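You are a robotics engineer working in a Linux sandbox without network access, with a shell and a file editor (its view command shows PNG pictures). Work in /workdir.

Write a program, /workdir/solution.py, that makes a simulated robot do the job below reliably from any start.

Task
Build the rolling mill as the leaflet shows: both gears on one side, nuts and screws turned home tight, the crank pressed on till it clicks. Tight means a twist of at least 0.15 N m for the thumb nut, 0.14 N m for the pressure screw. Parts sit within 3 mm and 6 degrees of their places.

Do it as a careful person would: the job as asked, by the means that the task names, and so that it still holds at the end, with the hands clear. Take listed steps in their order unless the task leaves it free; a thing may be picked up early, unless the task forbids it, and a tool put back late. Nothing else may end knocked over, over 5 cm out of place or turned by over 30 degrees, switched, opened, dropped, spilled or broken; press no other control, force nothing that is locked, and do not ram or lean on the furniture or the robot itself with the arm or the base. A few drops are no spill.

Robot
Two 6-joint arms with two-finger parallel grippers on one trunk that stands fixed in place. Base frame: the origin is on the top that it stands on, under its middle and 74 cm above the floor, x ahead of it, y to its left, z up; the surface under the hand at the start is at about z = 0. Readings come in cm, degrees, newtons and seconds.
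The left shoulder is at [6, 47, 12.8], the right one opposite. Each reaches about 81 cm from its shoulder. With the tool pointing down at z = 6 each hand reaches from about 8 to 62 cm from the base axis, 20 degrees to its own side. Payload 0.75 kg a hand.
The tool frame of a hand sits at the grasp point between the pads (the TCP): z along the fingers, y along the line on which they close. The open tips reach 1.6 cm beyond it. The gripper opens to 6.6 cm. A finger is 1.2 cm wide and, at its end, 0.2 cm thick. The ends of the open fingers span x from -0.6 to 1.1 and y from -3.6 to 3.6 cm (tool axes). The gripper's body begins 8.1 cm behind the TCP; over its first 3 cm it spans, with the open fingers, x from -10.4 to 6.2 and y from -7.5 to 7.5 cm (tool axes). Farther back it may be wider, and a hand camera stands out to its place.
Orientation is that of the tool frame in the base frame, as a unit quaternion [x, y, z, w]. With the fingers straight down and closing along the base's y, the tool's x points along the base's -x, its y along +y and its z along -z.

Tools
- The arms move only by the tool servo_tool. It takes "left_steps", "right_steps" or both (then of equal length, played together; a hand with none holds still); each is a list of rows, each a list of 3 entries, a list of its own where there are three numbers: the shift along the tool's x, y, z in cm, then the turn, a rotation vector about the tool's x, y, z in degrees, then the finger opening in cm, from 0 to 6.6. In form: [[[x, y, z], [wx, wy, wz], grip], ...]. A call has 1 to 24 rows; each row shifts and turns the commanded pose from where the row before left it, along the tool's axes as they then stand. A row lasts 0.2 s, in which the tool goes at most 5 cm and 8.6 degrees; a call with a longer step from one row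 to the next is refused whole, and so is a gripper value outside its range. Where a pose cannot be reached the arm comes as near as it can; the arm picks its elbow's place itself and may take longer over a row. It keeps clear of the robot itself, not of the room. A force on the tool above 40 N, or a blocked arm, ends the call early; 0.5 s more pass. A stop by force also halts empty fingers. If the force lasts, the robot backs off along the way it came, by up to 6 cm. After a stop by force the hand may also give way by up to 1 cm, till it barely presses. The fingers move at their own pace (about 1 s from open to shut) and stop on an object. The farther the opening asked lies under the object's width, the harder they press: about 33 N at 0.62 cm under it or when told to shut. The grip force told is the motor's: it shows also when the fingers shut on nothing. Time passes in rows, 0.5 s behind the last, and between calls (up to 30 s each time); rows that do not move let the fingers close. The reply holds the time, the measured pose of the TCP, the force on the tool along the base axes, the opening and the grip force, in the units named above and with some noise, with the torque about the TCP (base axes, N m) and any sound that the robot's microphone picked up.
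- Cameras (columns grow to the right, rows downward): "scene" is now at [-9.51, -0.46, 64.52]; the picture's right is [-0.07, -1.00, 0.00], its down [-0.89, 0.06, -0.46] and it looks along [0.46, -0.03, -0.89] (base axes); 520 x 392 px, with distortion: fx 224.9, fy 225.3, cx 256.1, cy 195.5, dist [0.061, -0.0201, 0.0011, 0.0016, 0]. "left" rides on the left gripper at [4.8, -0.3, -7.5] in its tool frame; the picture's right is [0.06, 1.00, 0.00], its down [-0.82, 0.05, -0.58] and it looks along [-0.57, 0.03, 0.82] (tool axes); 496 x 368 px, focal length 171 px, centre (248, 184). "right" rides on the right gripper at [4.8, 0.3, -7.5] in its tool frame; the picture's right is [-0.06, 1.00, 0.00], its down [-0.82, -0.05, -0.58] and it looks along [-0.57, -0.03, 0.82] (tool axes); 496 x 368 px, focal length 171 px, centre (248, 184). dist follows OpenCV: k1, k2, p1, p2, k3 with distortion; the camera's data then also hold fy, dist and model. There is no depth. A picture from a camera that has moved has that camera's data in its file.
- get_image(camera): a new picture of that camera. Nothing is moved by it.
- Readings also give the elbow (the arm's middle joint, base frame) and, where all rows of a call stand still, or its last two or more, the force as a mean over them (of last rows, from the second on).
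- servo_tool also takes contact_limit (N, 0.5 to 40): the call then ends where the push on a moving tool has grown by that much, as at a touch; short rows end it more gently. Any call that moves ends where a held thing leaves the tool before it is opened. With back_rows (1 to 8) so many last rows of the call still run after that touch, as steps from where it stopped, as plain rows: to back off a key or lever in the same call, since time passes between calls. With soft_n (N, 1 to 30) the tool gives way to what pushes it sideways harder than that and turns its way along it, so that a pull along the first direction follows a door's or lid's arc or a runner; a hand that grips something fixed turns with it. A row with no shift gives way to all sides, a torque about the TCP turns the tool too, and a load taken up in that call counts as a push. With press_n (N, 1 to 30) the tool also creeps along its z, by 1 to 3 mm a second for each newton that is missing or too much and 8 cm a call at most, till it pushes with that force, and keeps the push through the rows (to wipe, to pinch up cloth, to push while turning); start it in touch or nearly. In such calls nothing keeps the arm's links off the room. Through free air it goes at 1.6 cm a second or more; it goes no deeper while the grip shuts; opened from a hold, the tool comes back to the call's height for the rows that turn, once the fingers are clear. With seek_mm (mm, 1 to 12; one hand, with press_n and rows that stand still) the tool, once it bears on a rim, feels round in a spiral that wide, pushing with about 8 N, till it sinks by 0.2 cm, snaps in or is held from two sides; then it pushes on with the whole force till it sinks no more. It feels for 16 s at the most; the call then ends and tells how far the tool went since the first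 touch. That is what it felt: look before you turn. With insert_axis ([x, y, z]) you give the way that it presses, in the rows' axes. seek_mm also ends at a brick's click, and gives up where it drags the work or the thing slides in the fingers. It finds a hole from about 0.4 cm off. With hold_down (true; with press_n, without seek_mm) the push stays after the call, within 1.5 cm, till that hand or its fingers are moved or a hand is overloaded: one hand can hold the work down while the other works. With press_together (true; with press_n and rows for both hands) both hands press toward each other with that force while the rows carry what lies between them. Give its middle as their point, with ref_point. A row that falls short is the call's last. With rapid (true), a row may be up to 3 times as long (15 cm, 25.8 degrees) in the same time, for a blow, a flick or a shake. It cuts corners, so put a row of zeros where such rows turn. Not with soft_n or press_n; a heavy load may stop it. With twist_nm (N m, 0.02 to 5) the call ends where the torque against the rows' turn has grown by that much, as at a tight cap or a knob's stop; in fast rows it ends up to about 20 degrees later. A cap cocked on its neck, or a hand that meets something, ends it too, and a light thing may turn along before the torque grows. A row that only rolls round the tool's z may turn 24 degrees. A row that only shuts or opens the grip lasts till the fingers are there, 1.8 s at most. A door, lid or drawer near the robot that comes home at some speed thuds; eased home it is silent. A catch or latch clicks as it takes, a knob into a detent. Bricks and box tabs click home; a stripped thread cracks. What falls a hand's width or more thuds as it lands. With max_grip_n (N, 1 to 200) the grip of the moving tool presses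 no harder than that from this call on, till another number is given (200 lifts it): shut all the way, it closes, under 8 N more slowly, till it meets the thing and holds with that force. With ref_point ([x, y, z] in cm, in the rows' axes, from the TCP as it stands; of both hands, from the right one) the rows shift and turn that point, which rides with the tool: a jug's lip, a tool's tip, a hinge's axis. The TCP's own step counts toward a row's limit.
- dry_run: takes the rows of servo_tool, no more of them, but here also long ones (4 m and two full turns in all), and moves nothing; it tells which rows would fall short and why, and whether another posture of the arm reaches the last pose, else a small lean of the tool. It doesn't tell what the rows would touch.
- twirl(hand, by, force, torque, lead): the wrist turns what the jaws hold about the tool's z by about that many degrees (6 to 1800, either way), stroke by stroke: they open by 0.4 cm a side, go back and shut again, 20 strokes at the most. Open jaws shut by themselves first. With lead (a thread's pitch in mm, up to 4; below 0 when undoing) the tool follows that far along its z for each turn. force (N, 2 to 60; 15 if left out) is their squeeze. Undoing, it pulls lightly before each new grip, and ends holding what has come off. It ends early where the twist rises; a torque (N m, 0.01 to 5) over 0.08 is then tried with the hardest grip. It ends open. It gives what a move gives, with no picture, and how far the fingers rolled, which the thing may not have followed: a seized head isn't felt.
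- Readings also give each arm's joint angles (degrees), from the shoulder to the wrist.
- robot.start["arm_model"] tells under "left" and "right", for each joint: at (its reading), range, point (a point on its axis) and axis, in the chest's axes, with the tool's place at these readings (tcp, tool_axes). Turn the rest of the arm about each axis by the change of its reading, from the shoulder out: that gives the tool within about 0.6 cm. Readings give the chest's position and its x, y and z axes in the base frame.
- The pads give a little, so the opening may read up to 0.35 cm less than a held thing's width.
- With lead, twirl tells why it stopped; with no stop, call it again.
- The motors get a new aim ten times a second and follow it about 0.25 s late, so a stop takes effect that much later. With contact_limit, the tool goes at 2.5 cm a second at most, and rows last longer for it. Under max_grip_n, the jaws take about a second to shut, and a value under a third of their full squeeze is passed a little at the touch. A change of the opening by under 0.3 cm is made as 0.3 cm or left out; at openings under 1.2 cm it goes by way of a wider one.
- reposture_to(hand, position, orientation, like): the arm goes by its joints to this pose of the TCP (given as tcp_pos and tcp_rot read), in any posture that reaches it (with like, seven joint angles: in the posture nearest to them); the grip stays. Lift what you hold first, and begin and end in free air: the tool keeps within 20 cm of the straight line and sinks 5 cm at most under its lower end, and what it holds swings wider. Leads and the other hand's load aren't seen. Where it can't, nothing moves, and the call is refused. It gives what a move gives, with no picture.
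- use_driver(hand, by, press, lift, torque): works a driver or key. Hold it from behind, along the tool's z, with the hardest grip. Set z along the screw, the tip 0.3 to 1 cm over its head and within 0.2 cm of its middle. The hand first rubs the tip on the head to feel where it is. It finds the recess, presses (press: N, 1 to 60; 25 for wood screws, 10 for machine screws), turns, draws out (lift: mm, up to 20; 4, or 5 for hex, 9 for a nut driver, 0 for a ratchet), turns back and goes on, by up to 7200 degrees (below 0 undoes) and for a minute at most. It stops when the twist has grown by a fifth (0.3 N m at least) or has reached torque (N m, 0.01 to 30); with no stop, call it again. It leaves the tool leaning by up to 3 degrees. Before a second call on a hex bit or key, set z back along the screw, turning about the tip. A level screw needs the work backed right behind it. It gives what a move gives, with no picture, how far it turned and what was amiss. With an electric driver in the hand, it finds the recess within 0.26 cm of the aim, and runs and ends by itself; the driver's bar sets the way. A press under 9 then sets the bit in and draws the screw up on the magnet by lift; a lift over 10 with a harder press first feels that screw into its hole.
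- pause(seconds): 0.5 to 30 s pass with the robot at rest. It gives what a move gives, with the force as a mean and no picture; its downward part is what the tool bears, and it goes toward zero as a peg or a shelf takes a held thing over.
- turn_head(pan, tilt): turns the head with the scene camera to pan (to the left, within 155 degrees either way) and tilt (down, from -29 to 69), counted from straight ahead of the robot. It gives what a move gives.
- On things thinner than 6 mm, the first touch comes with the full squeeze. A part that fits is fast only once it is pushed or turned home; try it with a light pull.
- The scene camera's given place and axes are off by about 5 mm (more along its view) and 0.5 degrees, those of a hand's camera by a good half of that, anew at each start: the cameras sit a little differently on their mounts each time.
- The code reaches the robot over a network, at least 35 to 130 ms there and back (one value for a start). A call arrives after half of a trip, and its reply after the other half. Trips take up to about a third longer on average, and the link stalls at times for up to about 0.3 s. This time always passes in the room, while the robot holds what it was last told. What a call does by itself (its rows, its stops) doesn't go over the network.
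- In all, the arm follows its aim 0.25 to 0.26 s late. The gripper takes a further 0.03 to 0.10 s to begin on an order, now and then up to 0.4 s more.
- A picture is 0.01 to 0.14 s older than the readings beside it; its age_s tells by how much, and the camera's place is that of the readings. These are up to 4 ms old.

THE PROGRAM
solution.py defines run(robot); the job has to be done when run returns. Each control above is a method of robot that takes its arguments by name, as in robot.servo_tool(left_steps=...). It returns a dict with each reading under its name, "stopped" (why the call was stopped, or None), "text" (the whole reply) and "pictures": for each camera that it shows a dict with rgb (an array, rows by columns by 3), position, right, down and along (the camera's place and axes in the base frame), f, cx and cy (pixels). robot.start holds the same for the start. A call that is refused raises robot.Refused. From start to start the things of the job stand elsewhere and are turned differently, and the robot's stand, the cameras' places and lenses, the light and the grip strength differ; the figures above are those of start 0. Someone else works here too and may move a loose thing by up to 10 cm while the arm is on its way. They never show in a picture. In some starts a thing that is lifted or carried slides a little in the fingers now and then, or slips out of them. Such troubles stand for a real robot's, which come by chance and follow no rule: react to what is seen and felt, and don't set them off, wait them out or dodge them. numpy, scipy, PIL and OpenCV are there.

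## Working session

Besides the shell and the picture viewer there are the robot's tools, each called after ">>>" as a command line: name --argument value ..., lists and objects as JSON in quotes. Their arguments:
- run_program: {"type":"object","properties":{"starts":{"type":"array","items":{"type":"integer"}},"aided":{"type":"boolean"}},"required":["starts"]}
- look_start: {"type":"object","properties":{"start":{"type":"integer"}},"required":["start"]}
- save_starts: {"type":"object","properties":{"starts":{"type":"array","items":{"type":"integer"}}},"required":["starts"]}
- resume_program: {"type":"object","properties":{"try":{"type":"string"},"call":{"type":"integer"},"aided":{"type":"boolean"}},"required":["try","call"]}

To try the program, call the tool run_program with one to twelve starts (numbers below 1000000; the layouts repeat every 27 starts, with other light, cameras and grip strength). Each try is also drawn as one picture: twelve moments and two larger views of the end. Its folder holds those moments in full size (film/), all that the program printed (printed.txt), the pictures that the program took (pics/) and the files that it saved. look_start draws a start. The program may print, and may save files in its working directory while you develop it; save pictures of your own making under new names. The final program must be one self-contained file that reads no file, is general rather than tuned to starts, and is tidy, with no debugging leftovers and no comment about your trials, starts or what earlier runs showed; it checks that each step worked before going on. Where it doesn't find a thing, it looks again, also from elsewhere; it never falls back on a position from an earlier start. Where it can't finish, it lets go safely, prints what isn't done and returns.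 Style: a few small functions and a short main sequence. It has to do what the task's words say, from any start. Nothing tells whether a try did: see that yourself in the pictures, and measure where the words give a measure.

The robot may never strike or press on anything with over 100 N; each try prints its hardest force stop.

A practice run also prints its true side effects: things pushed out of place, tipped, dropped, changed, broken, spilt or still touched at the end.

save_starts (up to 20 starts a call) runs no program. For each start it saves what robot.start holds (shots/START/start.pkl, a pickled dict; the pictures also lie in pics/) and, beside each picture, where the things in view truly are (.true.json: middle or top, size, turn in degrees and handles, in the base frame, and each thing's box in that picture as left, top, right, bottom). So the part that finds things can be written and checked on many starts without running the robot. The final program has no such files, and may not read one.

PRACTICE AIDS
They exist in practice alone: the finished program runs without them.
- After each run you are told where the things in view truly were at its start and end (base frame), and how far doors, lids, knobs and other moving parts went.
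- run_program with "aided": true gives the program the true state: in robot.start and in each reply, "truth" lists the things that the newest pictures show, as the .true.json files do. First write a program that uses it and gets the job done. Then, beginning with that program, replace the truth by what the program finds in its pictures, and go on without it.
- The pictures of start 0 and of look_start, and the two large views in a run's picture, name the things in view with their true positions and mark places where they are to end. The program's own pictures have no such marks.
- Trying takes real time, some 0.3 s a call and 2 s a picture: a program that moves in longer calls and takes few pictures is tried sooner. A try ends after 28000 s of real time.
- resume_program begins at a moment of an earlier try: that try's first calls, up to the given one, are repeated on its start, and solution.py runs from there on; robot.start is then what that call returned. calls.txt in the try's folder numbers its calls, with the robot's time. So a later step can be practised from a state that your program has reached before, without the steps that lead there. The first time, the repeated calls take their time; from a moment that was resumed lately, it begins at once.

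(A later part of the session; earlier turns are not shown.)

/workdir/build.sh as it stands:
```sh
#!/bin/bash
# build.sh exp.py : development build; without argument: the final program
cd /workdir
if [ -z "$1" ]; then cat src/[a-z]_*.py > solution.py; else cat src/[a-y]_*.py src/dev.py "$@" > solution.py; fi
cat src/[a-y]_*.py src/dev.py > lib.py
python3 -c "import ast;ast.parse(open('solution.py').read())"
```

```bash
cd /workdir; cat src/f_plan.py src/g_bench.py
```

```text
# ---------------------------------------------------------------- planning

class Room:
    """Tells how far something is from a set of things."""

    def __init__(self, things):
        self.things = [(thing.shape, inv(thing.T), thing.centre) for thing in things]
        self.skin = np.vstack([move(thing.T, thing.shape.skin) for thing in things])

    def distance(self, points, enough=2.):
        for shape, back, centre in self.things:
            near = points[((points - centre) ** 2).sum(1) < (shape.radius + enough) ** 2]
            if len(near):
                enough = min(enough, -shape.depth(move(back, near)).max())
        return enough

    def gap(self, shape, T):
        skin = move(inv(T), self.skin)
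        skin = skin[((skin > shape.corners.min(0) - 2) & (skin < shape.corners.max(0) + 2)).all(1)]
        return self.distance(move(T, shape.skin), -shape.depth(skin).max(initial=-2))

    def arm_gap(self, arm, q, opening, load=None):
        """For the hand, what it holds and the forearm. An arm that cannot stand so has none."""
        if not arm.within_reach(q):
            return -9
        tool, shape = arm.tool_at(q, arm.errors), hand(round(opening, 1))
        forearm = self.distance(np.linspace(move(tool, -HAND * Z), arm.elbow(q), 8), 6) - 4
        return min(forearm, arm.gap_to_base(q, shape.skin), self.gap(shape, tool),
                   self.gap(load.shape, tool @ load.T) if load else 2)


PINCHES = {  # where the pads meet a part, the axis along which they close and its width there
    'bearing': [((1.25, 0, 2.85), Y, 2.7), ((0, 0, .55), Y, 2.7), ((0, 0, 1.9), X, 3.11), ((0, 1.1, 2.4), X, 3.8)],
    'block': [((0, 0, 1.95), Y, 2.7), ((0, 0, 1.75), X, 3.11)],
    'drive roller': [((0, .3, 0), X, 3.4)],
    'top roller': [((0, .3, 0), X, 3.4)],
    'bridge': [((0, 0, 1.1), X, 2.72)],
    'nut': [((0, 0, 1.05), Y, 2.2), ((0, 0, 1.65), Y, 2.2), ((0, 0, .55), Y, 2.2)],
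    'screw': [((0, 0, 5.4), Y, 3.), ((1.1, 0, 5.4), Z, 1.2), ((0, 0, 3), Y, .8), ((0, 0, 1.2), Y, .8)],
    'crank': [((2.3, 0, 1.485), Z, .71)],
}
Grip = namedtuple('Grip', 'G width cost')  # G: the tool's pose in the part's axes
Hold = namedtuple('Hold', 'cost T opening')  # T: the part's pose, of those that are alike


@lru_cache(None)
def grips(kind):
    part = Room([Thing(kind, pose())])
    ways = []
    for rank, (point, closing, width) in enumerate(PINCHES[kind]):
        for lean, flip in product(spins(Y, 10), spins(Z, 180)):
            G = axes(point, np.roll(closing, 1), closing) @ lean @ flip @ pose(-PAD)
            in_view = move(inv(G), SHAPES[kind].centre)[0].clip(-1, 1)
            eye = move(G, CAMERA)
            shank_hidden = kind == 'screw' and SHAPES[kind].hides(eye, [[0, 0, 2.8] + .4 * unit(eye * (1 - Z))])[0]
            ways.append(Grip(G, width, .7 * rank + .2 * (1 - in_view) + 1.5 * shank_hidden))
    return [grip for grip in ways if part.gap(hand(round(grip.width + .3, 1)), grip.G) > 0]


class Site:
    """Where a part lies or goes, `out` being its way out of there, and how it can be held there.

    The hand needs one of the `spares` in opening, the `least` gap to other things and room to draw `back`.
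    All costs are weighed by `care`."""

    def __init__(self, kind, T, out, room, spares=(1.4,), least=.05, back=5.5, care=1, alike=None):
        self.kind, self.T, self.out, self.room = kind, T, out, room
        self.spares, self.least, self.back, self.care = spares, least, back, care
        self.poses, self.holds = T @ np.array(alike or LOOKS[kind].alike), {}
        G, costs = np.array([grip.G for grip in grips(kind)]), np.array([grip.cost for grip in grips(kind)])
        lean = np.degrees(np.arccos(np.clip(-G[:, :3, 2] @ self.poses[:, 2, :3].T, -1, 1)))
        slope = G[:, :3, 1] @ self.poses[:, 2, :3].T
        costs = (lean / 35) ** 2 + 8 * slope ** 2 + costs[:, None]
        self.costs = np.where((lean < 66) & (costs < 9), care * costs, np.inf)

    def clearance(self, arm, tool, opening):
        gap = 2
        for T in [tool @ shift(z=-self.back * k) for k in (0, 1, .3, .6)] + [pose(self.out * k / 3) @ tool for k in (1, 2, 3)]:
            q = arm.joints_for(T)
            gap = min(gap, self.room.arm_gap(arm, q, opening)) if arm.within_reach(q, SLACK) else -9
            if gap < self.least:
                break
        return gap

    def hold(self, arm, k):
        """The best way for this arm to hold the part here in its grip number k."""
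        if (arm, k) not in self.holds:
            grip, best, ways, usable = grips(self.kind)[k], Hold(np.inf, None, 0), [], self.costs[k] < np.inf
            for T, cost in zip(self.poses[usable], self.costs[k][usable]):
                q = arm.joints_for(pose(self.out) @ T @ grip.G)
                if arm.within_reach(q, SLACK):
                    strain = 3 * np.exp((SLACK - np.minimum(q - LOWEST, HIGHEST - q)) / .12).sum() + (q[5] / 6) ** 2
                    ways.append(Hold(cost + self.care * strain, T, 0))
            for way, (n, spare) in product(sorted(ways, key=lambda w: w.cost), enumerate(self.spares)):
                if way.cost + .3 * n < best.cost - .1:
                    gap = self.clearance(arm, way.T @ grip.G, grip.width + spare)
                    cost = way.cost + .3 * n + 5 * max(.35 - gap, 0) + 25 * max(.05 - gap, 0)
                    if gap >= self.least and cost < best.cost:
                        best = Hold(cost, way.T, grip.width + spare)
            self.holds[arm, k] = best
        return self.holds[arm, k]


Carry = namedtuple('Carry', 'cost arm grip start end', defaults=[None] * 4)


def plan_carry(arms, first, second, limit):
    """The best arm and grip that fit both sites, if any cost less than the limit."""
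    best, ahead = Carry(limit), second.costs.min(1)
    bounds = first.costs.min(1) + ahead
    for k, arm in product(np.argsort(bounds), arms):
        if bounds[k] < best.cost and first.hold(arm, k).cost + ahead[k] < best.cost:
            cost = first.hold(arm, k).cost + second.hold(arm, k).cost
            if cost < best.cost:
                best = Carry(cost, arm, grips(first.kind)[k], first.hold(arm, k), second.hold(arm, k))
    return best


def free_spots(kind, room, near):
    """Spots of the bare table with room for such a part, those near a point first."""
    radius = SHAPES[kind].radius
    column = rod([0, radius / 2, radius, 2, 2, 2], [1.5, 1.5, 1.5, 6, 10, 14], sides=10)
    spots = [p for p in lattice((20, 36, 0), 2) + [24, 0, 0] if room.distance(column + p) > 1.45]
    return sorted(spots, key=lambda p: norm(p - near))[:80]


def lying(shape, T):
    """The pose, turned like T, in which a shape touches the table with its middle over the origin."""
    return pose(-np.r_[move(T, shape.centre)[:2], move(T, shape.corners)[:, 2].min()]) @ T


def resting_places(kind, room, near):
    """Poses on free spots, the upright ones first."""
    spots = free_spots(kind, room, near)
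    for up in [up for up in LOOKS[kind].ups if up[2] >= 0 and not (kind == 'screw' and up[2])]:
        rest = lying(SHAPES[kind], raised(up))
        yield from (pose(spots[k // 2]) @ turn(z=k * 137.5) @ rest for k in range(2 * len(spots)))


def prospect(arms, site, goal):
    """The cost of holding a part at a site so that it could at least be turned as its goal needs."""
    ahead = goal.costs.min(1)
    return min(site.hold(arm, k).cost + ahead[k] for arm in arms for k in np.argsort(site.costs.min(1) + ahead)[:6])


def plan_stopover(arms, source, goal, limit):
    """The best carry to a place on the table from where the part can go on to its goal, or at least lies better."""
    best, patience = Carry(limit), np.inf
    for T in resting_places(source.kind, source.room, goal.T[:3, 3]):
        site, patience = Site(source.kind, T, 3 * Z, source.room), patience - 1
        there = plan_carry(arms, source, site, best.cost - goal.costs.min())
        if there.arm:
            onward = plan_carry(arms, goal, site, min(best.cost - there.cost, 20))
            if onward.arm:
                best, patience = there._replace(cost=there.cost + onward.cost), min(patience, 20)
            elif there.cost + 20 < best.cost:
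                best = min(best, there._replace(cost=there.cost + 20 + prospect(arms, site, goal)), key=lambda c: c.cost)
        if patience == 0:
            break
    return best


def plan_way(arm, room, goal, opening, load):
    """Tool poses that lead the arm to the goal clear of everything: over the top, if need be after random side steps."""
    start = arm.tool_at(arm.goal, arm.errors)
    ends = [(T[:3, 3], room.arm_gap(arm, arm.joints_for(T, q), opening, load)) for T, q in ((start, arm.goal), (goal, np.zeros(6)))]

    def clear(first, *poses):
        path = arm.path(arm.joints_for(first), poses, 1.2)
        for q in RNG.permutation(path):
            p = arm.tool_at(q, arm.errors)[:3, 3]
            if room.arm_gap(arm, q, opening, load) < min([margin] + [max(g, -1) - .15 + norm(p - at) / 8 for at, g in ends]):
                return False
        return True

    for margin, growth in product((1.3, .8, .4) if ends[1][1] > -.3 else (), range(12)):
        if not growth:
            trees = [[start]], [[goal]]
        there, back = trees[0][-1], trees[1][-1]
        for z in np.arange(min(there[-1][2, 3], back[-1][2, 3]), 36, 3):
            top = [shift(z=z - T[2, 3]) @ T for T in (there[-1], back[-1]) if z > T[2, 3] + 1]
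            if clear(there[-1], *top, back[-1]):
                return there[1:] + top + back[::-1]
        for ways in trees:
            for way in [ways[k] for k in RNG.integers(len(ways), size=30)]:
                via = pose(RNG.normal(2 * Z + 3 * unit(arm.shoulder - way[-1][:3, 3]), 3)) @ way[-1] @ turn(*RNG.normal(0, 8, 3))
                if clear(way[-1], via):
                    ways.append(way + [via])
                    break
    raise Trouble(f'the {arm.side} arm has no clear way')


# ---------------------------------------------------------------- the bench

Step = namedtuple('Step', 'kind place out rest')  # in the frame's axes; a part is let go `rest` along its way out
STEPS = [
    Step('bearing', shift(0, -4.4, 7), 8.6 * Z, .5), Step('bearing', shift(0, 4.4, 7), 8.6 * Z, .5),
    Step('drive roller', shift(0, 0, 8.7), 3.3 * Z, .2),
    Step('bearing', shift(0, -4.4, 10.4), 5.2 * Z, .1), Step('bearing', shift(0, 4.4, 10.4), 5.2 * Z, .1),
    Step('top roller', shift(0, 0, 12.1), 3.3 * Z, .2),
    Step('block', shift(0, -4.4, 12.8), 1.8 * Z, .2), Step('block', shift(0, 4.4, 12.8), 1.8 * Z, .2),
    Step('bridge', shift(0, 0, 15.6), 2.2 * Z, 0),
    Step('nut', shift(2.6, -4.4, 17), .8 * Z, .5), Step('nut', shift(-2.6, 4.4, 17), .8 * Z, .5),
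    Step('screw', shift(0, -4.4, 15), 2.4 * Z, .7), Step('screw', shift(0, 4.4, 15), 2.4 * Z, .7),
    Step('crank', shift(0, -6.2, 8.65) @ turn(x=90) @ turn(z=-90), -1.5 * Y, .1),
]
SURVEY_VIEWS = [(9, 6, 0), (9, -6, 0), (0, -6, 0), (0, 6, 0), (-9, 2, 0), (-10, -6, 0), (-7, -6, 90), (-5, 4, 70),
                (0, 0, -170), (5, 5, -90), (5, -6, -90)]
FRAME_VIEWS = [(4.5, 22, 17, 100, 0), (0, 17, 13, 90, 10), (0, 14, 22, 60, 10), (0, 4.4, 22.5, 0, 0),
               (0, 4.4, 22, 90, 0), (0, 4.4, 22, 160, 0)]


class Bench:
    """The arms and what is known of the table: the big things, the loose parts and the steps that are done."""

    def __init__(self, robot):
        self.robot, self.arms = robot, [Arm(robot, 'left'), Arm(robot, 'right')]
        self.fixtures = {kind: Thing(kind, pose()) for kind in ('table', 'robot')}
        self.loose, self.done, self.last_seen = [], [], {}

    @property
    def frame(self):
        return self.fixtures['frame']

    def built(self):
        return [Thing(step.kind, self.frame.T @ step.place) for step in self.done]

    def things(self):
        return [*self.fixtures.values(), *self.built(), *self.loose]

    def room(self, arm=None, without=None):
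        hands = [Thing('hand', other.tool, shape=hand(round(other.opening, 1))) for other in self.arms
                 if arm and other is not arm]
        return Room([thing for thing in self.things() if thing is not without] + hands)

    def arm_near(self, point):
        return min(self.arms, key=lambda arm: norm(arm.shoulder - point))

    # Getting about.

    def travel(self, arm, goal):
        for _ in range(3):
            way = plan_way(arm, self.room(arm), goal, max(arm.opening, arm.grip), arm.load)
            if all(arm.go(T, step=2 if arm.load else 3) for T in way):
                return
        raise Trouble(f'something stops the {arm.side} arm')

    def park(self, arm):
        place = down(27, arm.sign * 32, 24, -arm.sign * 40)
        if norm(arm.tool[:3, 3] - place[:3, 3]) > 4:
            self.travel(arm, place)

    def take_turn(self, arm):
        for other in self.arms:
            if other is not arm and abs(other.tool[1, 3]) < 30:
                self.park(other)

    def views(self, arm, poses):
        """Pictures from those of the tool poses that the arm can get to."""
        self.take_turn(arm)
        for T in poses:
            if self.room(arm).arm_gap(arm, arm.joints_for(T), arm.grip) > 1:
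                self.travel(arm, T)
                yield arm.look()

    # Looking.

    def overview(self):
        """Finds the big things with the scene camera, whose place the robot's own base plates tell."""
        picture = Picture(self.robot.get_image(camera='scene')['pictures']['scene'])
        base = fit([picture], SHAPES['robot'], pose(), (.5, .5, .5, .008, .008, .008), (5, 4, 3, 2, 1.5, 1, 1), pivot=pose())
        picture.T = inv(base.T) @ picture.T
        picture.read_colours(picture.wood_tone())
        for kind in FIXTURES:
            old = self.fixtures.get(kind)
            still = score([picture], old.shape, fit([picture], old.shape, old.T, STILL)) if old else 0
            if not old or still < old.score - .15:
                seen = find_fixture(kind, picture)
                self.fixtures[kind] = seen if seen.score > still + .05 or not old else old

    def frame_views(self, arm):
        return [self.frame.T @ down(x, arm.sign * y, z, -arm.sign * heading, lean) for x, y, z, heading, lean in FRAME_VIEWS]

    def calibrate(self, arm):
        """Learns where the hand truly is from pictures of the frame."""
        arm.find_mount()
        frame = self.frame
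        for picture in self.views(arm, self.frame_views(arm)):
            seen = refind(frame, [picture], [3 / (1 + len(arm.sightings))] * 3)
            if seen.match > .45:
                arm.calibrate(picture.q, frame.T @ inv(seen.T) @ picture.T, frame.centre)
        if len(arm.sightings) < 3:
            raise Trouble(f'the {arm.side} hand does not find the frame')

    def parts(self, kind):
        return [thing for thing in self.loose if thing.kind == kind]

    def missing(self, kind):
        return [step.kind for step in STEPS[len(self.done):]].count(kind) - len(self.parts(kind))

    def survey(self, points):
        """Looks round these points, forgets the parts that are gone and finds those that are missing."""
        pictures = []
        for point in points:
            arm = self.arm_near(point)
            arm.grip = OPEN
            for x, y, heading in SURVEY_VIEWS:
                poses = [down(point[0] + x, point[1] - arm.sign * y, z, -arm.sign * heading) for z in (12, 17, 25)]
                pictures += islice(self.views(arm, poses), 1)
        self.loose = [thing for thing in self.loose if not is_gone(thing, pictures)]
        for kind in LOOKS:
            if 'roller' in kind and self.missing('drive roller') and self.missing('top roller'):
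                self.loose += name_rollers(find('top roller', 2, pictures, self.things()), pictures)
            elif self.missing(kind):
                self.loose += find(kind, self.missing(kind), pictures, self.things())

    def search(self, kind):
        """Gives the loose parts of a kind. If none is known, looks farther and farther from where one was last."""
        boards = [thing.centre for name, thing in self.fixtures.items() if 'board' in name]
        elsewhere = [np.array([x, y, 0]) for x in (31, 12) for y in (-26, -8, 8, 26)]
        last = self.last_seen.get(kind, self.fixtures['fittings board'].centre)
        for point in [last] + sorted(boards + elsewhere, key=lambda p: norm(p - last)):
            if not self.parts(kind):
                self.survey([point])
        if not self.parts(kind):
            raise Trouble(f'no {kind} is to be seen')
        return self.parts(kind)

    def examine(self, arm, thing):
        """Measures a loose part anew from close by. Gives the pictures."""
        x, y, z = thing.centre + Z * (5.5 + thing.shape.radius)
        poses = [down(x, y, z + up, -arm.sign * heading, lean) @ shift(x=back)
                 for up, lean, back in ((-1, 0, 4), (0, 0, 0), (2, 25, 0), (2, -25, 4), (6, 25, 0), (12, 25, 0))
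                 for heading in (0, 90, -90, 170, 45, -45, 135, -135)]
        arm.grip, self.last_seen[thing.kind] = OPEN, thing.centre
        pictures = list(islice(self.views(arm, poses), 3))
        seen = identify(thing.kind, pictures, move(thing.T, LOOKS[thing.kind].mark), thing.T)
        if seen.score < .25:
            self.loose.remove(thing)
            raise Trouble(f'the {thing.kind} is not where it was')
        thing.T, thing.score = seen.T, seen.score
        return pictures
```

```bash
cd /workdir; cat src/h_skills.py src/i_fasten.py src/y_main.py src/z_run.py
```

```text
# ---------------------------------------------------------------- handling parts

SEARCH = [(0, 0), (0, 0), (.11, 0), (-.11, 0), (0, .08), (0, -.08), (.22, 0), (-.22, 0), (.35, 0), (-.35, 0)]


def close_in(arm, tool):
    """Brings the open fingers to a pose and shuts them. Gives their opening."""
    for back, step in ((3, 1.5), (1.5, 1), (0, .7)):
        arm.go(tool @ shift(z=-back), step=step)
    arm.set_grip(0, max_grip_n=200)
    return arm.opening


def pick(bench, carry, thing, pictures):
    """Takes a loose part, after a last look at it from just before the fingers."""
    arm, grip, alike = carry.arm, carry.grip, inv(thing.T) @ carry.start.T
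    bench.take_turn(arm)
    arm.grip = min(carry.start.opening, OPEN)
    bench.travel(arm, carry.start.T @ grip.G @ shift(z=-5))
    picture = arm.look()
    thing.T = fit([picture] * 3 + pictures, thing.shape, thing.T, (.2, .2, .1, 1e-4, 1e-4, .02), (3, 2, 1.5, 1)).T
    bench.loose.remove(thing)
    if contrast([picture], thing.shape, thing.T) < .2:
        raise Trouble(f'the {thing.kind} is not where it was')
    tool = thing.T @ alike @ grip.G
    close_in(arm, tool)
    arm.load, arm.width = Thing(thing.kind, squared(inv(arm.tool) @ thing.T @ alike, grip)), grip.width
    if not arm.holds(grip.width):
        let_go(arm, carry.start.opening)
        raise Trouble(f'the fingers miss the {thing.kind}')
    arm.go(shift(z=1.5) @ tool, step=.6, learn=0)
    arm.go(shift(z=4) @ tool, step=1)
    measure_load(arm, arm.look())


def squared(G, grip):
    """The pose G of a part in the hand, after the pads have centred and squared it."""
    d = untwist(pose(-PAD) @ G @ grip.G @ pose(PAD)) * [1, 0, 1, 0, 1, 0]
    return pose(PAD) @ twist(d) @ pose(-PAD) @ inv(grip.G)


def measure_load(arm, picture):
    """Finds how the part lies in the fingers. It counts as slid or turned between the pads only on clear evidence."""
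    load, pads = arm.load, picture.tool @ pose(PAD)
    T = picture.tool @ load.T
    sway = .03 if load.kind in ('screw', 'crank') else 1e-4
    same = fit([picture], load.shape, T, (.1, .1, .05, sway, sway, sway), (3, 2, 1.5, 1), pivot=pads)
    slides = [pads @ shift(x, 0, z) @ turn(y=a) @ inv(pads) @ T for x, z, a in RNG.normal(0, (.3, .4, 7), (24, 3))]
    slid = max((fit([picture], load.shape, S, (.4, .1, .4, sway, .1, sway), (6, 4, 3, 2, 1.5, 1), pivot=pads)
                for S in slides), key=lambda f: f.match + f.evidence)
    load.T = inv(picture.tool) @ (slid if slid.match + slid.evidence > same.match + same.evidence + .2 else same).T


def let_go(arm, opening, back=5):
    tool = arm.tool
    arm.set_grip(opening)
    arm.load = None
    arm.go(tool @ shift(z=-2), step=.7, learn=0)
    arm.go(tool @ shift(z=-back), step=1.5)


def put_down(bench, arm, T):
    bench.travel(arm, shift(z=3) @ T @ inv(arm.load.T))
    measure_load(arm, arm.look())
    thing, tool = Thing(arm.load.kind, T), T @ inv(arm.load.T)
    arm.go(shift(z=1.2) @ tool, step=1)
    arm.go(shift(z=-.2) @ tool, step=.4, learn=0)
    bench.loose.append(thing)
    let_go(arm, arm.width + 1.4)
    return thing


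def set_aside(bench, arm):
    """Lowers what the hand holds onto a free spot of the table, tilted as it is."""
    room, load, turned = bench.room(arm), arm.load, pose(R=arm.tool[:3, :3])
    for spot, yaw in product(free_spots(load.kind, room, [29, 12 * arm.sign, 0]), (0, 45, -45, 90, -90)):
        T = pose(spot + .3 * Z) @ turn(z=yaw) @ lying(load.shape, turned @ load.T)
        if Site(load.kind, T, 3 * Z, room).clearance(arm, T @ inv(load.T), arm.opening + 1.4) > .1:
            bench.travel(arm, shift(z=3) @ T @ inv(load.T))
            arm.go(T @ inv(load.T), step=.6, learn=0)
            bench.last_seen[load.kind] = spot
            return let_go(arm, arm.opening + 1.4)
    raise Trouble(f'there is no room for the {load.kind}')


def source_site(bench, part):
    return Site(part.kind, part.T, 3 * Z, bench.room(without=part), spares=(1.4, .7), least=-.15)


def clear_out(bench, part):
    """Takes a part that offers no proper grip in any way that the fingers fit round it, and lays it in the open."""
    site, corners, ways = source_site(bench, part), move(part.T, part.shape.corners), []
    middle = np.r_[part.centre[:2], corners[:, 2].min() + 1.2]
    for arm, heading, lean in product(bench.arms, range(0, 360, 10), range(-40, 41, 10)):
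        across = (corners - middle) @ down(0, 0, 0, heading)[:3, 1]
        tool = down(*middle, heading, lean) @ shift(y=(across.min() + across.max()) / 2) @ pose(-PAD)
        opening = min(np.ptp(across) + .8, OPEN)
        gap = min(site.clearance(arm, tool, opening), Room([part]).gap(hand(round(opening, 1)), tool), .35)
        ways.append((gap - (lean / 100) ** 2 - opening / 10, gap, arm, tool, opening))
    _, gap, arm, tool, opening = max(ways, key=lambda way: way[0])
    if gap < site.least:
        raise Trouble(f'no hand can get at the {part.kind}')
    bench.take_turn(arm)
    arm.grip = opening
    bench.travel(arm, tool @ shift(z=-5))
    bench.loose.remove(part)
    arm.width = close_in(arm, tool) + .1
    if arm.width < .5:
        raise Trouble(f'the fingers miss the {part.kind}')
    arm.load = Thing(part.kind, inv(tool) @ part.T)
    arm.go(shift(z=4) @ tool, step=.7, learn=0)
    set_aside(bench, arm)


def goal_site(bench, step):
    way = bench.frame.T[:3, :3] @ unit(step.out)
    needs = dict(spares=[0], back=2, alike=spins(Z, 5)) if step.kind == 'crank' else dict(spares=[.8])
    return Site(step.kind, pose(way * step.rest) @ bench.frame.T @ step.place, way * (norm(step.out) - step.rest + 2),
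                bench.room(), care=2, **needs)


def fetch(bench, step):
    """Gets a part into a hand that can take it to its place, if need be by way of stopovers. Gives the last carry."""
    goal, parts = goal_site(bench, step), []
    for _ in range(6):
        parts = parts or bench.search(step.kind)
        carries = {part: plan_carry(bench.arms, source_site(bench, part), goal, 4) for part in parts}
        part = min(parts, key=lambda p: (carries[p].cost, norm(p.centre - goal.T[:3, 3]) - 20 * p.T[2, 2]))
        pictures = bench.examine(carries[part].arm or bench.arm_near(part.centre), part)
        source = source_site(bench, part)
        direct = plan_carry(bench.arms, source, goal, 60)
        stopover = plan_stopover(bench.arms, source, goal, direct.cost - 1.5) if direct.cost > 3 else Carry(0)
        if stopover.arm:
            pick(bench, stopover, part, pictures)
            parts = [put_down(bench, stopover.arm, stopover.end.T)]
        elif direct.arm:
            pick(bench, direct, part, pictures)
            return direct
        else:
            clear_out(bench, part)
            parts = []
    raise Trouble(f'no hand can bring the {step.kind} to its place')


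def sight(bench, arm, step, picture):
    """Measures how the part lies in the fingers. Gives the picture and where the frame stands as this hand sees it."""
    frame = Thing('bridged frame' if step.kind in ('nut', 'screw', 'crank') else 'frame', bench.frame.T)
    others = bench.built()
    if arm.load:
        measure_load(arm, picture)
        others.append(Thing(arm.load.kind, picture.tool @ arm.load.T))
    same = fit([picture], frame.shape, frame.T, (.15, .15, .05, .003, .003, .01), others=others, pivot=frame.T @ shift(z=15))
    moved = refind(frame, [picture], (1, 1, 0), spread=LEVEL, others=others)
    if moved.match > max(same.match + .2, .55) and moved.evidence > same.evidence:
        bench.frame.T, same = moved.T, moved
    if same.match < .4:
        raise Trouble('the frame is not where it was')
    return picture, same.T


def insert(bench, step, carry):
    """Leads the held part into its place. Where it lands on a rim, it is lifted and aimed anew."""
    arm, entry, frame = carry.arm, norm(step.out), bench.frame.T
    place = step.place @ inv(goal_site(bench, step).T) @ carry.end.T
    miss = np.zeros(3)

    def tool(height):
        return frame @ pose(unit(step.out) * height + miss) @ place @ inv(arm.load.T)

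    def height():
        return ((inv(frame) @ arm.tool @ arm.load.T)[:3, 3] - place[:3, 3]) @ unit(step.out)

    room, above = bench.room(), [tool(entry + h) for h in range(2, 7)]
    bench.travel(arm, max(above, key=lambda T: min(1, room.arm_gap(arm, arm.joints_for(T), arm.width, arm.load))))
    for aside in SEARCH:
        miss = axes((0, 0, 0), step.out, frame[:3, :3].T @ arm.tool[:3, 1])[:3, :2] @ aside
        arm.go(tool(entry + 1), step=1)
        _, frame = sight(bench, arm, step, arm.look())
        arm.aim_at(tool(entry + .25), -frame[:3, :3] @ unit(step.out))
        for depth in (.15, .8):
            arm.go(tool(entry - depth), step=.4, learn=0)
        if entry - height() > min(.35, (entry - step.rest) / 2):
            break
        arm.go(tool(entry + .9), step=1, learn=0)
        if height() < entry + .1:  # the thread has caught it
            break
    else:
        raise Trouble(f'the {step.kind} does not go in')
    for h in np.arange(step.rest - .1, entry - .8, 2)[::-1]:
        arm.go(tool(h), step=.7, learn=0, contact_limit=20)
        if height() > h + .6:
            arm.go(tool(entry + 1), step=1, learn=0)
            raise Trouble(f'the {step.kind} sticks')
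    bench.last_seen[step.kind] = arm.tool[:3, 3]
    return tool(0)


# ---------------------------------------------------------------- checking and fastening

def seat(bench, step, sights):
    """How far out of its place a part stands in these sights, and how clearly it shows."""
    frame, shape, out = bench.frame, SHAPES[step.kind], unit(step.out)
    for picture, seen in sights:
        picture.T = frame.T @ inv(seen) @ picture.T
    pictures, along = [picture for picture, _ in sights], frame.T @ axes(step.place[:3, 3], out, X)
    sway, tries = (.2, 40) if step.kind == 'crank' else (1e-4, 1)
    guesses = [frame.T @ pose(out * h) @ step.place @ twist(np.r_[0, 0, 0, RNG.normal(0, sway, 3)])
               for h in np.arange(0, norm(step.out), .4) for _ in range(tries)]
    T, _ = best_pose(pictures, shape, guesses, np.zeros((1, 3)), 22, spread=(.05, .05, .3, sway, sway, sway),
                     others=[frame] + bench.built()[:-1], pivot=along)
    return (inv(along) @ T)[2, 3], contrast(pictures, shape, T)


def inspect(bench, step):
    """Looks at a place from the side and from above. Tells whether the part is in it."""
    arm = bench.arm_near((bench.frame.T @ step.place)[:3, 3])
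    arm.grip = OPEN
    sights = [sight(bench, arm, step, picture) for picture in bench.views(arm, bench.frame_views(arm)[1:4])]
    height, clearness = seat(bench, step, sights)
    return clearness > .25 and height < (1.4 if step.kind == 'crank' else step.rest + .35)


KNOBS = {'nut': (2.2, 2.35), 'screw': (3., 6.5)}  # the knob's width and the tool's height over the part's place


def regrip(bench, arm, step, roll, offset=(0, 0, 0)):
    """Opens, rolls the wrist back and shuts on the knob. Gives the part's height."""
    width, up = KNOBS[step.kind]
    arm.set_grip(width + 1.6)
    arm.roll(roll - np.degrees(arm.goal[5]))
    picture, frame = sight(bench, arm, step, arm.look())
    tool = axes(move(frame @ step.place, up * Z), -Z, arm.tool[:3, 1]) @ pose(offset)
    if norm(arm.offset(tool) * [1, 1, .6]) > .15:
        arm.aim_at(tool, -Z, .07)
    arm.set_grip(0, max_grip_n=200)
    if not arm.holds(width):
        raise Trouble(f'the {step.kind} is not between the fingers')
    return seat(bench, step, [(picture, frame)])[0]


def snug(bench, arm, step):
    """A short stroke with the knob deep in the pads. Gives the highest twist."""
    across = bench.frame.T @ down(*step.place[:3, 3], heading=12)
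    regrip(bench, arm, step, np.degrees(arm.joints_for(across)[5]), (-PAD[0], 0, .35))
    slack, highest = arm.twist(), 0
    for _ in range(10):
        if highest < .32:
            arm.roll(2.5)
            highest = max(highest, arm.twist() - slack)
    return highest


def screw_home(bench, step):
    """Turns a nut or screw down, stroke by stroke, and pulls it tight."""
    (width, up), place = KNOBS[step.kind], (bench.frame.T @ step.place)[:3, 3]
    arm = bench.arm_near(place)
    arm.grip = width + 1.6
    bench.take_turn(arm)
    bench.travel(arm, down(*place + (up + 3) * Z, -arm.sign * 60))
    for _ in range(12):
        height = regrip(bench, arm, step, -165)
        if not arm.roll(330, 14, twist_nm=.15) and height < .35:
            break
    else:
        raise Trouble(f'the {step.kind} does not come home')
    twists = [snug(bench, arm, step)]
    while len(twists) < 3 and twists[-1] < .28:
        twists.append(snug(bench, arm, step))
    let_go(arm, width + 1.6)
    if twists[-1] < .18:
        raise Trouble(f'the {step.kind} is not tight')


def set_fingertips(bench, arm, point, way):
    """Brings the shut fingertips up to a point, leaning so as to push along `way`. Gives that pose."""
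    poses = [axes(point - .45 * way, slope * way - Z, side * np.cross(way, Z)) @ pose(-TIP)
             for slope in (.7, 1, .5) for side in (1, -1)]
    room = bench.room(arm)
    tool = max(poses, key=lambda T: min(1.5, room.arm_gap(arm, arm.joints_for(pose(-2 * way) @ T), 0)))
    arm.grip = 0
    bench.travel(arm, pose(-3 * way) @ tool)
    arm.go(pose(-1.5 * way) @ tool, step=.7)
    arm.go(pose(-.6 * way) @ tool, step=.4)
    return tool


def press_home(bench, holder, home):
    """One hand presses the crank on while the other backs the gear at the shaft's far end. Tells whether it clicks."""
    backer, way = next(arm for arm in bench.arms if arm is not holder), bench.frame.T[:3, 1]
    ways = {backer: -way, holder: way}
    tools = {backer: set_fingertips(bench, backer, move(bench.frame.T, (0, 7.3, 8.65)), -way), holder: home}
    leads = {backer: .6 * way, holder: 0 * way}
    for _ in range(70):
        arm = backer if backer.offset(tools[backer]) @ way > 0 else holder
        astray = np.cross(way, np.cross(arm.offset(tools[arm]), way))
        leads[arm] += .15 * ways[arm] - np.clip(.5 * astray, -.15, .15)
        stopped = not arm.go(pose(leads[arm]) @ tools[arm], learn=0)
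        backer.note(arm.reply)
        clicked = any(sound in arm.reply['text'] for sound in ('snap', 'click'))
        if clicked or stopped or way @ holder.reply[holder.side + '_force'] < -37:
            break
    for share, back in ((.5, 0), (0, .4)):
        for arm in (holder, backer):
            arm.go(pose(share * leads[arm] - back * ways[arm]) @ tools[arm], step=.7, learn=0)
    for arm in [backer] if clicked else bench.arms:
        arm.go(pose(-3 * ways[arm]) @ tools[arm], step=.7, learn=0)
    return clicked


# ---------------------------------------------------------------- the job

def clear_hands(bench):
    """Lays down whatever the hands hold and takes them out of the way."""
    for arm in bench.arms:
        if arm.load:
            set_aside(bench, arm)
        elif arm.grip < arm.opening - .3:
            let_go(arm, arm.opening + 1.2)
    for arm in sorted(bench.arms, key=lambda arm: -arm.tool[2, 3]):
        bench.park(arm)


def prepare(bench, again):
    clear_hands(bench)
    bench.overview()
    for arm in bench.arms:
        bench.calibrate(arm)
    bench.survey([thing.centre for kind, thing in bench.fixtures.items() if 'board' in kind])


def assemble(bench, again, number):
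    step, before, after = STEPS[number], STEPS[:number], STEPS[:number + 1]
    bench.done = after
    if not (again and inspect(bench, step)):
        bench.done = before
        carry = fetch(bench, step)
        insert(bench, step, carry)
        let_go(carry.arm, carry.arm.width + .8)
        bench.done = after
        if not inspect(bench, step):
            raise Trouble(f'the {step.kind} is not in its place')
    if step.kind in KNOBS:
        screw_home(bench, step)


def fit_crank(bench, again):
    """A loose crank slides off its shaft, so it stays in the hand till it has clicked."""
    if len(bench.done) < len(STEPS):
        carry = fetch(bench, STEPS[-1])
        if not press_home(bench, carry.arm, insert(bench, STEPS[-1], carry)):
            raise Trouble('the crank does not click')
        bench.done = STEPS
        let_go(carry.arm, carry.arm.width + .8, back=2)


def persist(bench, action, *details):
    """Tries something several times. In between, the hands are cleared and the table is looked over anew."""
    for attempt in range(8):
        try:
            if attempt:
                clear_hands(bench)
                bench.overview()
            return action(bench, attempt > 0, *details)
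        except (Trouble, bench.robot.Refused) as trouble:
            print('Hitch:', trouble)
    raise Trouble('too many hitches')


def run(robot):
    bench = Bench(robot)
    try:
        persist(bench, prepare)
        for number in range(len(STEPS) - 1):
            persist(bench, assemble, number)
        persist(bench, fit_crank)
        print('The mill is built.')
    except Trouble:
        print('Not done:', ', '.join(step.kind for step in STEPS[len(bench.done):]))
    try:
        persist(bench, lambda bench, again: clear_hands(bench))
    except Trouble:
        print('Not done: the hands are not parked')
```

```bash
cd /workdir; cat src/dev.py exp/h.py exp/full.py; cat vw.py; cat sub.py; cat mon.sh
```

```text
# ================================================================ development helpers
import pickle, time, os
np.set_printoptions(suppress=True, linewidth=200, precision=2)
def show(T):
    d=untwist(T); return np.r_[d[:3],np.degrees(d[3:])].round(2)
def draw(pic,items=(),scale=3,crop=None,gamma=0.7,others=()):
    im=(255*(pic.rgb[:,:,::-1]/255.)**gamma).astype(np.uint8); im=cv2.resize(im,None,fx=scale,fy=scale,interpolation=cv2.INTER_CUBIC); U=[]
    for i,(shape,T) in enumerate(items):
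        shape=SHAPES[shape] if isinstance(shape,str) else shape
        _,uv,n,rim=pic.outline(shape,T,others); U.append(uv)
        for u in uv: cv2.circle(im,tuple(np.round(((u+.5)*scale-.5)*16).astype(int)),10,[(0,0,255),(0,255,0),(255,0,255),(255,255,0)][i%4],-1,cv2.LINE_AA,4)
    if crop is True:
        U=U[0]; lo,hi=(U.min(0),U.max(0)) if len(U) else (np.zeros(2),np.ones(2)*50)
        crop=np.r_[lo-20,hi+20].clip(0)
    if crop is not None:
        c=(np.array(crop)*scale).astype(int); im=im[c[1]:c[3],c[0]:c[2]]
    return cv2.rotate(im,cv2.ROTATE_180) if not pic.dist.any() else im
def tile(ims,out,cols=4,size=400,tall=None):
    R=[]; tall=tall or size
    for im in ims:
        s=min(size/im.shape[1],tall/im.shape[0]); x=cv2.resize(im,None,fx=s,fy=s,interpolation=cv2.INTER_AREA)[:tall,:size]; t=np.zeros((tall,size,3),np.uint8); t[:x.shape[0],:x.shape[1]]=x; R.append(t)
    while len(R)%cols: R.append(np.zeros((tall,size,3),np.uint8))
    cv2.imwrite(out,np.vstack([np.hstack(R[i:i+cols]) for i in range(0,len(R),cols)]))
def save_arms(name,*arms,**extra):
    pickle.dump(([{k:v for k,v in a.__dict__.items() if k not in('robot','reply')} for a in arms],extra),open(name,'wb'))
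def load_arms(name,robot):
    states,extra=pickle.load(open(name,'rb')); arms=[]
    for s in states:
        a=Arm.__new__(Arm); a.__dict__.update(s); a.robot=robot; arms.append(a)
    return arms,extra
class Counter:
    def __init__(s,robot): s.r=robot; s.n=0; s.start=robot.start; s.Refused=robot.Refused; s.truth=robot.start.get('truth')
    def __getattr__(s,name):
        f=getattr(s.r,name)
        def g(**k):
            s.n+=1; r=f(**k)
            if r.get('truth'): s.truth=r['truth']
            return r
        return g
def said(r):
    return ' | '.join(l for l in r['text'].split('\n') if not l.startswith(('left_','right_','chest','head pan','t:')) and 'joints allow' not in l)[:600]
F0=shift(17.5,2,0)
def save_bench(name,b,**extra):
    th=lambda t:t and (t.kind,t.T,t.score)
    arms=[{k:(th(v) if k=='load' else v) for k,v in a.__dict__.items() if k not in('robot','reply')} for a in b.arms]
    rest={k:v for k,v in b.__dict__.items() if k not in('robot','arms','fixtures','loose','done')}
    pickle.dump(dict(arms=arms,fixtures=[th(t) for t in b.fixtures.values()],loose=[th(t) for t in b.loose],done=len(b.done),rest=rest,extra=extra),open(name,'wb'))
def load_bench(name,robot=None):
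    s=pickle.load(open(name,'rb')); b=Bench.__new__(Bench); b.robot=robot; b.arms=[]
    for d in s['arms']:
        a=Arm.__new__(Arm); a.__dict__.update(d); a.robot=robot; a.load=a.load and Thing(*a.load); b.arms.append(a)
        if robot: a.note(robot.start)
    b.fixtures={t[0]:Thing(*t) for t in s['fixtures']}; b.loose=[Thing(*t) for t in s['loose']]; b.done=STEPS[:s['done']]; b.__dict__.update(s['rest']); b.extra=s['extra']
    return b
# ---- harness: logging wrappers
LOG=[]; STATE={}
def now(): return f"[{STATE['robot'].n} t{STATE['robot'].t:.0f} cpu{time.process_time():.0f}]"
class Spy(Counter):
    t=0
    def __getattr__(s,name):
        f=getattr(s.r,name)
        def g(**k):
            s.n+=1; r=f(**k); s.t=r.get('t',s.t)
            if r.get('truth'): s.truth=r['truth']
            x=said(r) if name!='get_image' else ''
            if r.get('stopped') or any(w in x for w in('sound','heard','short','click','thud','crack','snap')): print('   !',now(),name,r.get('stopped'),x[:330])
            return r
        return g
def wrap(owner,name,before=None,after=None):
    f=owner[name] if isinstance(owner,dict) else getattr(owner,name)
    def g(*a,**k):
        if before: before(*a,**k)
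        try: r=f(*a,**k)
        except Trouble as e: print('   TROUBLE in',name,now(),e); raise
        if after: after(r,*a,**k)
        return r
    if isinstance(owner,dict): owner[name]=g
    else: setattr(owner,name,g)
G_=globals()
NAMES={'bearing':'bronze bearing','block':'pressure block','bridge':'mill bridge','nut':'thumb nut','screw':'pressure screw','crank':'mill crank','frame':'mill frame'}
def true_near(c,kind):
    L=STATE['robot'].truth or []; L=L['things'] if isinstance(L,dict) else L
    return min((t for t in L if t['name']==NAMES.get(kind,kind)),key=lambda t:norm(t['centre']-c),default=None)
def lean_(T): return angle(T[:3,2],-Z)
def note(items,tag): LOG[-1].setdefault('items',[]).extend([(k,np.array(T)) for k,T in items]); LOG[-1]['tag']=tag
def logpic(p,a):
    LOG.append(dict(n=STATE['robot'].n,side=a.side,jpg=cv2.imencode('.jpg',p.rgb,[1,97,cv2.IMWRITE_JPEG_SAMPLING_FACTOR,cv2.IMWRITE_JPEG_SAMPLING_FACTOR_444])[1],T=p.T,tool=p.tool,q=p.q,f=p.f,c=p.c,opening=a.opening,wood=a.wood,mount=a.mount,tag='',truth=STATE['robot'].truth,step=len(STATE['bench'].done) if 'bench' in STATE else -1))
wrap(Arm,'look',after=logpic)
wrap(Arm,'aim_at',after=lambda r,a,T,*x:print('   aimed',now(),a.offset(T)))
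wrap(Bench,'overview',after=lambda r,b:print('overview',now(),*[f'{k} {show(t.T)[[0,1,5]]} {t.score:.2f}' for k,t in b.fixtures.items() if k in FIXTURES]))
wrap(Bench,'calibrate',after=lambda r,b,a:print('calibrated',now(),a.side,len(a.sightings),np.degrees(a.errors[:6]).round(1),a.errors[6:9]))
wrap(Bench,'survey',after=lambda r,b,p:print('survey',now(),*[f'{t.kind[:3]}{t.centre.round(1)}{t.score:.2f}' for t in b.loose]))
def _ex(r,b,a,t): print('  examined',now(),a.side,t.kind,t.centre,'up',t.T[2,:3],round(t.score,2),len(r)); note([(t.kind,t.T)],'examine')
wrap(Bench,'examine',after=_ex)
def _pk(b,c,t,p): print('  pick',now(),c.arm.side,t.kind,'lean %.0f>%.0f cost %.1f'%(lean_(c.start.T@c.grip.G),lean_(c.end.T@c.grip.G),c.cost),'to',c.end.T[:3,3])
wrap(G_,'pick',before=_pk,after=lambda r,b,c,t,p:print('   picked',now(),c.arm.opening,'vs plan',show(c.grip.G@c.arm.load.T)))
def _ml0(a,p): STATE['G']=a.load.T.copy()
def _ml1(r,a,p):
    d=show(inv(STATE['G'])@a.load.T); note([(a.load.kind,p.tool@a.load.T)],'load')
    T=p.tool@a.load.T; t=true_near(move(T,a.load.shape.centre),a.load.kind)
    print('   load',now(),'moved',d,'est',move(T,a.load.shape.centre),'tilt %.1f'%angle(T[:3,2],Z),*(['TRUE',t['centre'],t['tilt'],t['yaw']] if t else []))
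wrap(G_,'measure_load',_ml0,_ml1)
def _sg(r,b,a,st,p):
    r=r[1]; STATE['F']=r; STATE['step']=st; note([('bridged frame' if st.kind in ('nut','screw','crank') else 'frame',r)],'sight')
    if a.load or r is b.frame.T: print('   sight',now(),'top',show(inv(F0@shift(z=15))@r@shift(z=15)),*(['FRAME MOVED',show(b.frame.T)] if r is b.frame.T else []))
wrap(G_,'sight',after=_sg)
wrap(G_,'let_go',before=lambda a,*x,**k:print('   let go',now(),a.load and show(inv(STATE.get('F',F0))@a.tool@a.load.T),a.reply[a.side+'_force']))
def _ho(r,b,st,S):
    T=STATE['best']; t=true_near(move(T,SHAPES[st.kind].centre),st.kind); note([(st.kind,T)],'seat')
    print('   seat',now(),st.kind,len(S),'h%.2f c%.2f'%r,t and (t['centre'],t['yaw'],t['tilt']))
wrap(G_,'best_pose',after=lambda r,*a,**k:STATE.update(best=r[0]))
wrap(G_,'seat',after=_ho)
wrap(G_,'snug',after=lambda r,b,a,st:print('   snug',now(),round(r,3),a.reply[a.side+'_grip_force']))
wrap(G_,'clear_out',before=lambda b,p:print('  clear out',now(),p.kind,p.centre))
wrap(G_,'close_in',after=lambda r,a,T:print('   closed',now(),r,'lean %.0f'%lean_(T),'off',a.offset(T)))
wrap(G_,'set_aside',before=lambda b,a:print('  set aside',now(),a.side))
VERDICT=[]
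def judge(r,b,st):
    fr=true_near(F0[:3,3],'frame'); F=shift(*fr['centre'][:2])@turn(z=(fr['yaw']+180)%180-90) if fr else F0
    c=move(F@st.place,SHAPES[st.kind].centre); t=true_near(c,st.kind); d=norm(t['centre']-c) if t else 99
    ok=d<(1.6 if st.kind=='crank' else 1. if st.kind in KNOBS else .5); print('   JUDGE %.2f'%d,r,'' if ok==r else 'WRONG')
    if ok!=r: VERDICT.append('(WRONG)')
wrap(G_,'inspect',after=judge)
_go=Arm.go
def go_(a,*p,**k):
    r=_go(a,*p,**k)
    if STATE.get('press') and k.get('learn')==0: 
        t=None
        if a.load and STATE.get('watch'): a.look(); t=true_near(a.tool[:3,3],'crank')
        print('     press',now(),a.side,show(inv(STATE['bench'].frame.T)@a.tool@a.load.T) if a.load else move(inv(STATE['bench'].frame.T)@a.tool,TIP),a.reply[a.side+'_force'],a.opening,*([t['centre'],t['yaw'],t['tilt']] if t else []))
    elif STATE.get('inserting') and k.get('learn')==0 and a.load:
        F=inv(STATE['F']@pose(STATE['step'].place[:3,3])); print('     push',now(),(F@p[-1]@a.load.T)[:3,3],(F@a.tool@a.load.T)[:3,3],a.reply[a.side+'_force'])
    return r
Arm.go=go_
wrap(G_,'insert',before=lambda *a:STATE.update(inserting=1),after=lambda *a:STATE.update(inserting=0))
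wrap(G_,'fetch',before=lambda *a:STATE.update(inserting=0))
wrap(G_,'set_fingertips',after=lambda r,b,a,*x:STATE.update(press=1))
def _as(r,b,again,k):
    st=STEPS[k]; STATE['press']=0
    f=true_near(F0[:3,3],'frame'); F=shift(*f['centre'][:2])@turn(z=(f['yaw']+180)%180-90) if f else F0
    c=move(F@st.place,SHAPES[st.kind].centre); t=true_near(c,st.kind); d=norm(t['centre']-c) if t else 99
    if k==13 and t: d=np.hypot(np.hypot(*(t['centre']-move(F,(0,0,8.65)))[::2])-3,t['centre'][1]-c[1]+.1)
    VERDICT.append(f"{st.kind[:2]}{'' if d<.35 else '!%.1f'%d}"); print('   TRUE',t and t['centre'],'off %.2f'%d,'frame',f and (f['centre'],f['yaw'],f['tilt'])); checkpoint(b)
    if d>.6 and STATE.get('strict',True): raise SystemExit
wrap(G_,'assemble',after=_as)
def _fc(r,b,again): b.robot.pause(seconds=3); b.arms[1].look(); _as(r,b,again,13)
wrap(G_,'fit_crank',after=_fc)
wrap(G_,'prepare',after=lambda r,b,a:checkpoint(b))
def _ch(b):
    if STATE['robot'].n>3: checkpoint(b,'trouble'); VERDICT.append('(h)'); STATE['inserting']=STATE['press']=0
    if VERDICT[-4:]==['(h)']*4: raise SystemExit
wrap(G_,'clear_hands',before=_ch)
def full(robot,resume=None,first=None,upto=14):
    import traceback,resource
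    b=start(robot,resume); b.__dict__.setdefault('last_seen',{})
    try:
        if not resume: persist(b,prepare)
        for k in range(len(b.done) if first is None else first,upto): persist(b,assemble,k) if k<13 else persist(b,fit_crank)
        for a in b.arms: b.park(a)
    except SystemExit: pass
    except Trouble as e: print('RESULT gave up',e)
    except Exception: traceback.print_exc(file=sys.stdout); checkpoint(b,'crash')
    finish(); print('RESULT',now(),*VERDICT,resource.getrusage(0).ru_maxrss//1024,'MB')
import sys,builtins
_out=open('log.txt','w')
def print(*a,**k):
    k.pop('flush',0); k.pop('file',0); builtins.print(*a,**k,file=_out,flush=True)
    if a and str(a[0]).startswith(('RESULT','Hitch')): builtins.print(*a,**k)
def start(robot,resume=None):
    robot=STATE['robot']=Spy(robot)
    if resume:
        b=load_bench('/workdir/runs/'+resume,robot); robot.n=b.extra['n']
    else: b=Bench(robot)
    STATE['bench']=b; return b
def checkpoint(b,name=None):
    n=STATE['robot'].n; save_bench(f'c{n}.pkl',b,n=n); print('== checkpoint',name or len(b.done),now(),flush=True)
def finish(): pickle.dump(LOG,open('log.pkl','wb'))
def run(robot): full(robot)
from lib import *
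import sys
def pics(run):
    L=pickle.load(open(f'/workdir/runs/{run}/log.pkl','rb')); P=[]
    for e in L:
        p=Picture(dict(right=X,down=Y,along=Z,position=[0,0,0],rgb=cv2.imdecode(e['jpg'],1),f=e['f'][0],cx=e['c'][0]+.5,cy=e['c'][1]+.5))
        p.__dict__.update({k:e[k] for k in('T','tool','q','n','side','tag','step','wood','opening','mount')}); p.truth=e.get('truth'); p.items=e.get('items',[])
        cov=p.silhouette(fingers(e['opening']),p.T@inv(e['mount'])); cov[310:]=1
        p.free=cv2.erode(1-cov,np.ones((5,5),np.uint8),borderValue=0); P.append(p)
    return P
def colours(P):
    for p in P: p.read_colours(p.wood)
    return P
if __name__=='__main__':
    P=pics(sys.argv[1]); a,b=map(int,sys.argv[2:4]); mode=sys.argv[4] if len(sys.argv)>4 else 'crop'
    P=[p for p in P if a<=p.n<=b and (p.items or mode!='crop')][:12]; ims=[]
    for p in P:
        im=draw(p,p.items,4 if mode=='crop' else 2,True if mode=='crop' else None).copy(); s=im.shape[1]/400; cv2.putText(im,f'{p.n} {p.side} {p.tag}',(5,int(20*s)),0,.6*s,(255,255,255),max(1,int(s))); ims.append(im)
    tile(ims,'/workdir/v/a.png',min(4 if mode=='crop' else 3,len(ims)),*((380,) if mode=='crop' else (496,368))); print([p.n for p in P])
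def sub(f,a,b):
    f='/workdir/'+f; s=open(f).read(); assert s.count(a)==1,(f,a,s.count(a)); open(f,'w').write(s.replace(a,b))
while true; do echo $(date +%T) $(free -m | sed -n 2p) $(ps aux | grep -c "[p]ython") $(uptime | sed 's/.*load/load/'); sleep 30; done
```

```bash
cd /workdir; ./build.sh exp/h.py exp/full.py; cp -r src old/src_038
```

```text
(no output)
```

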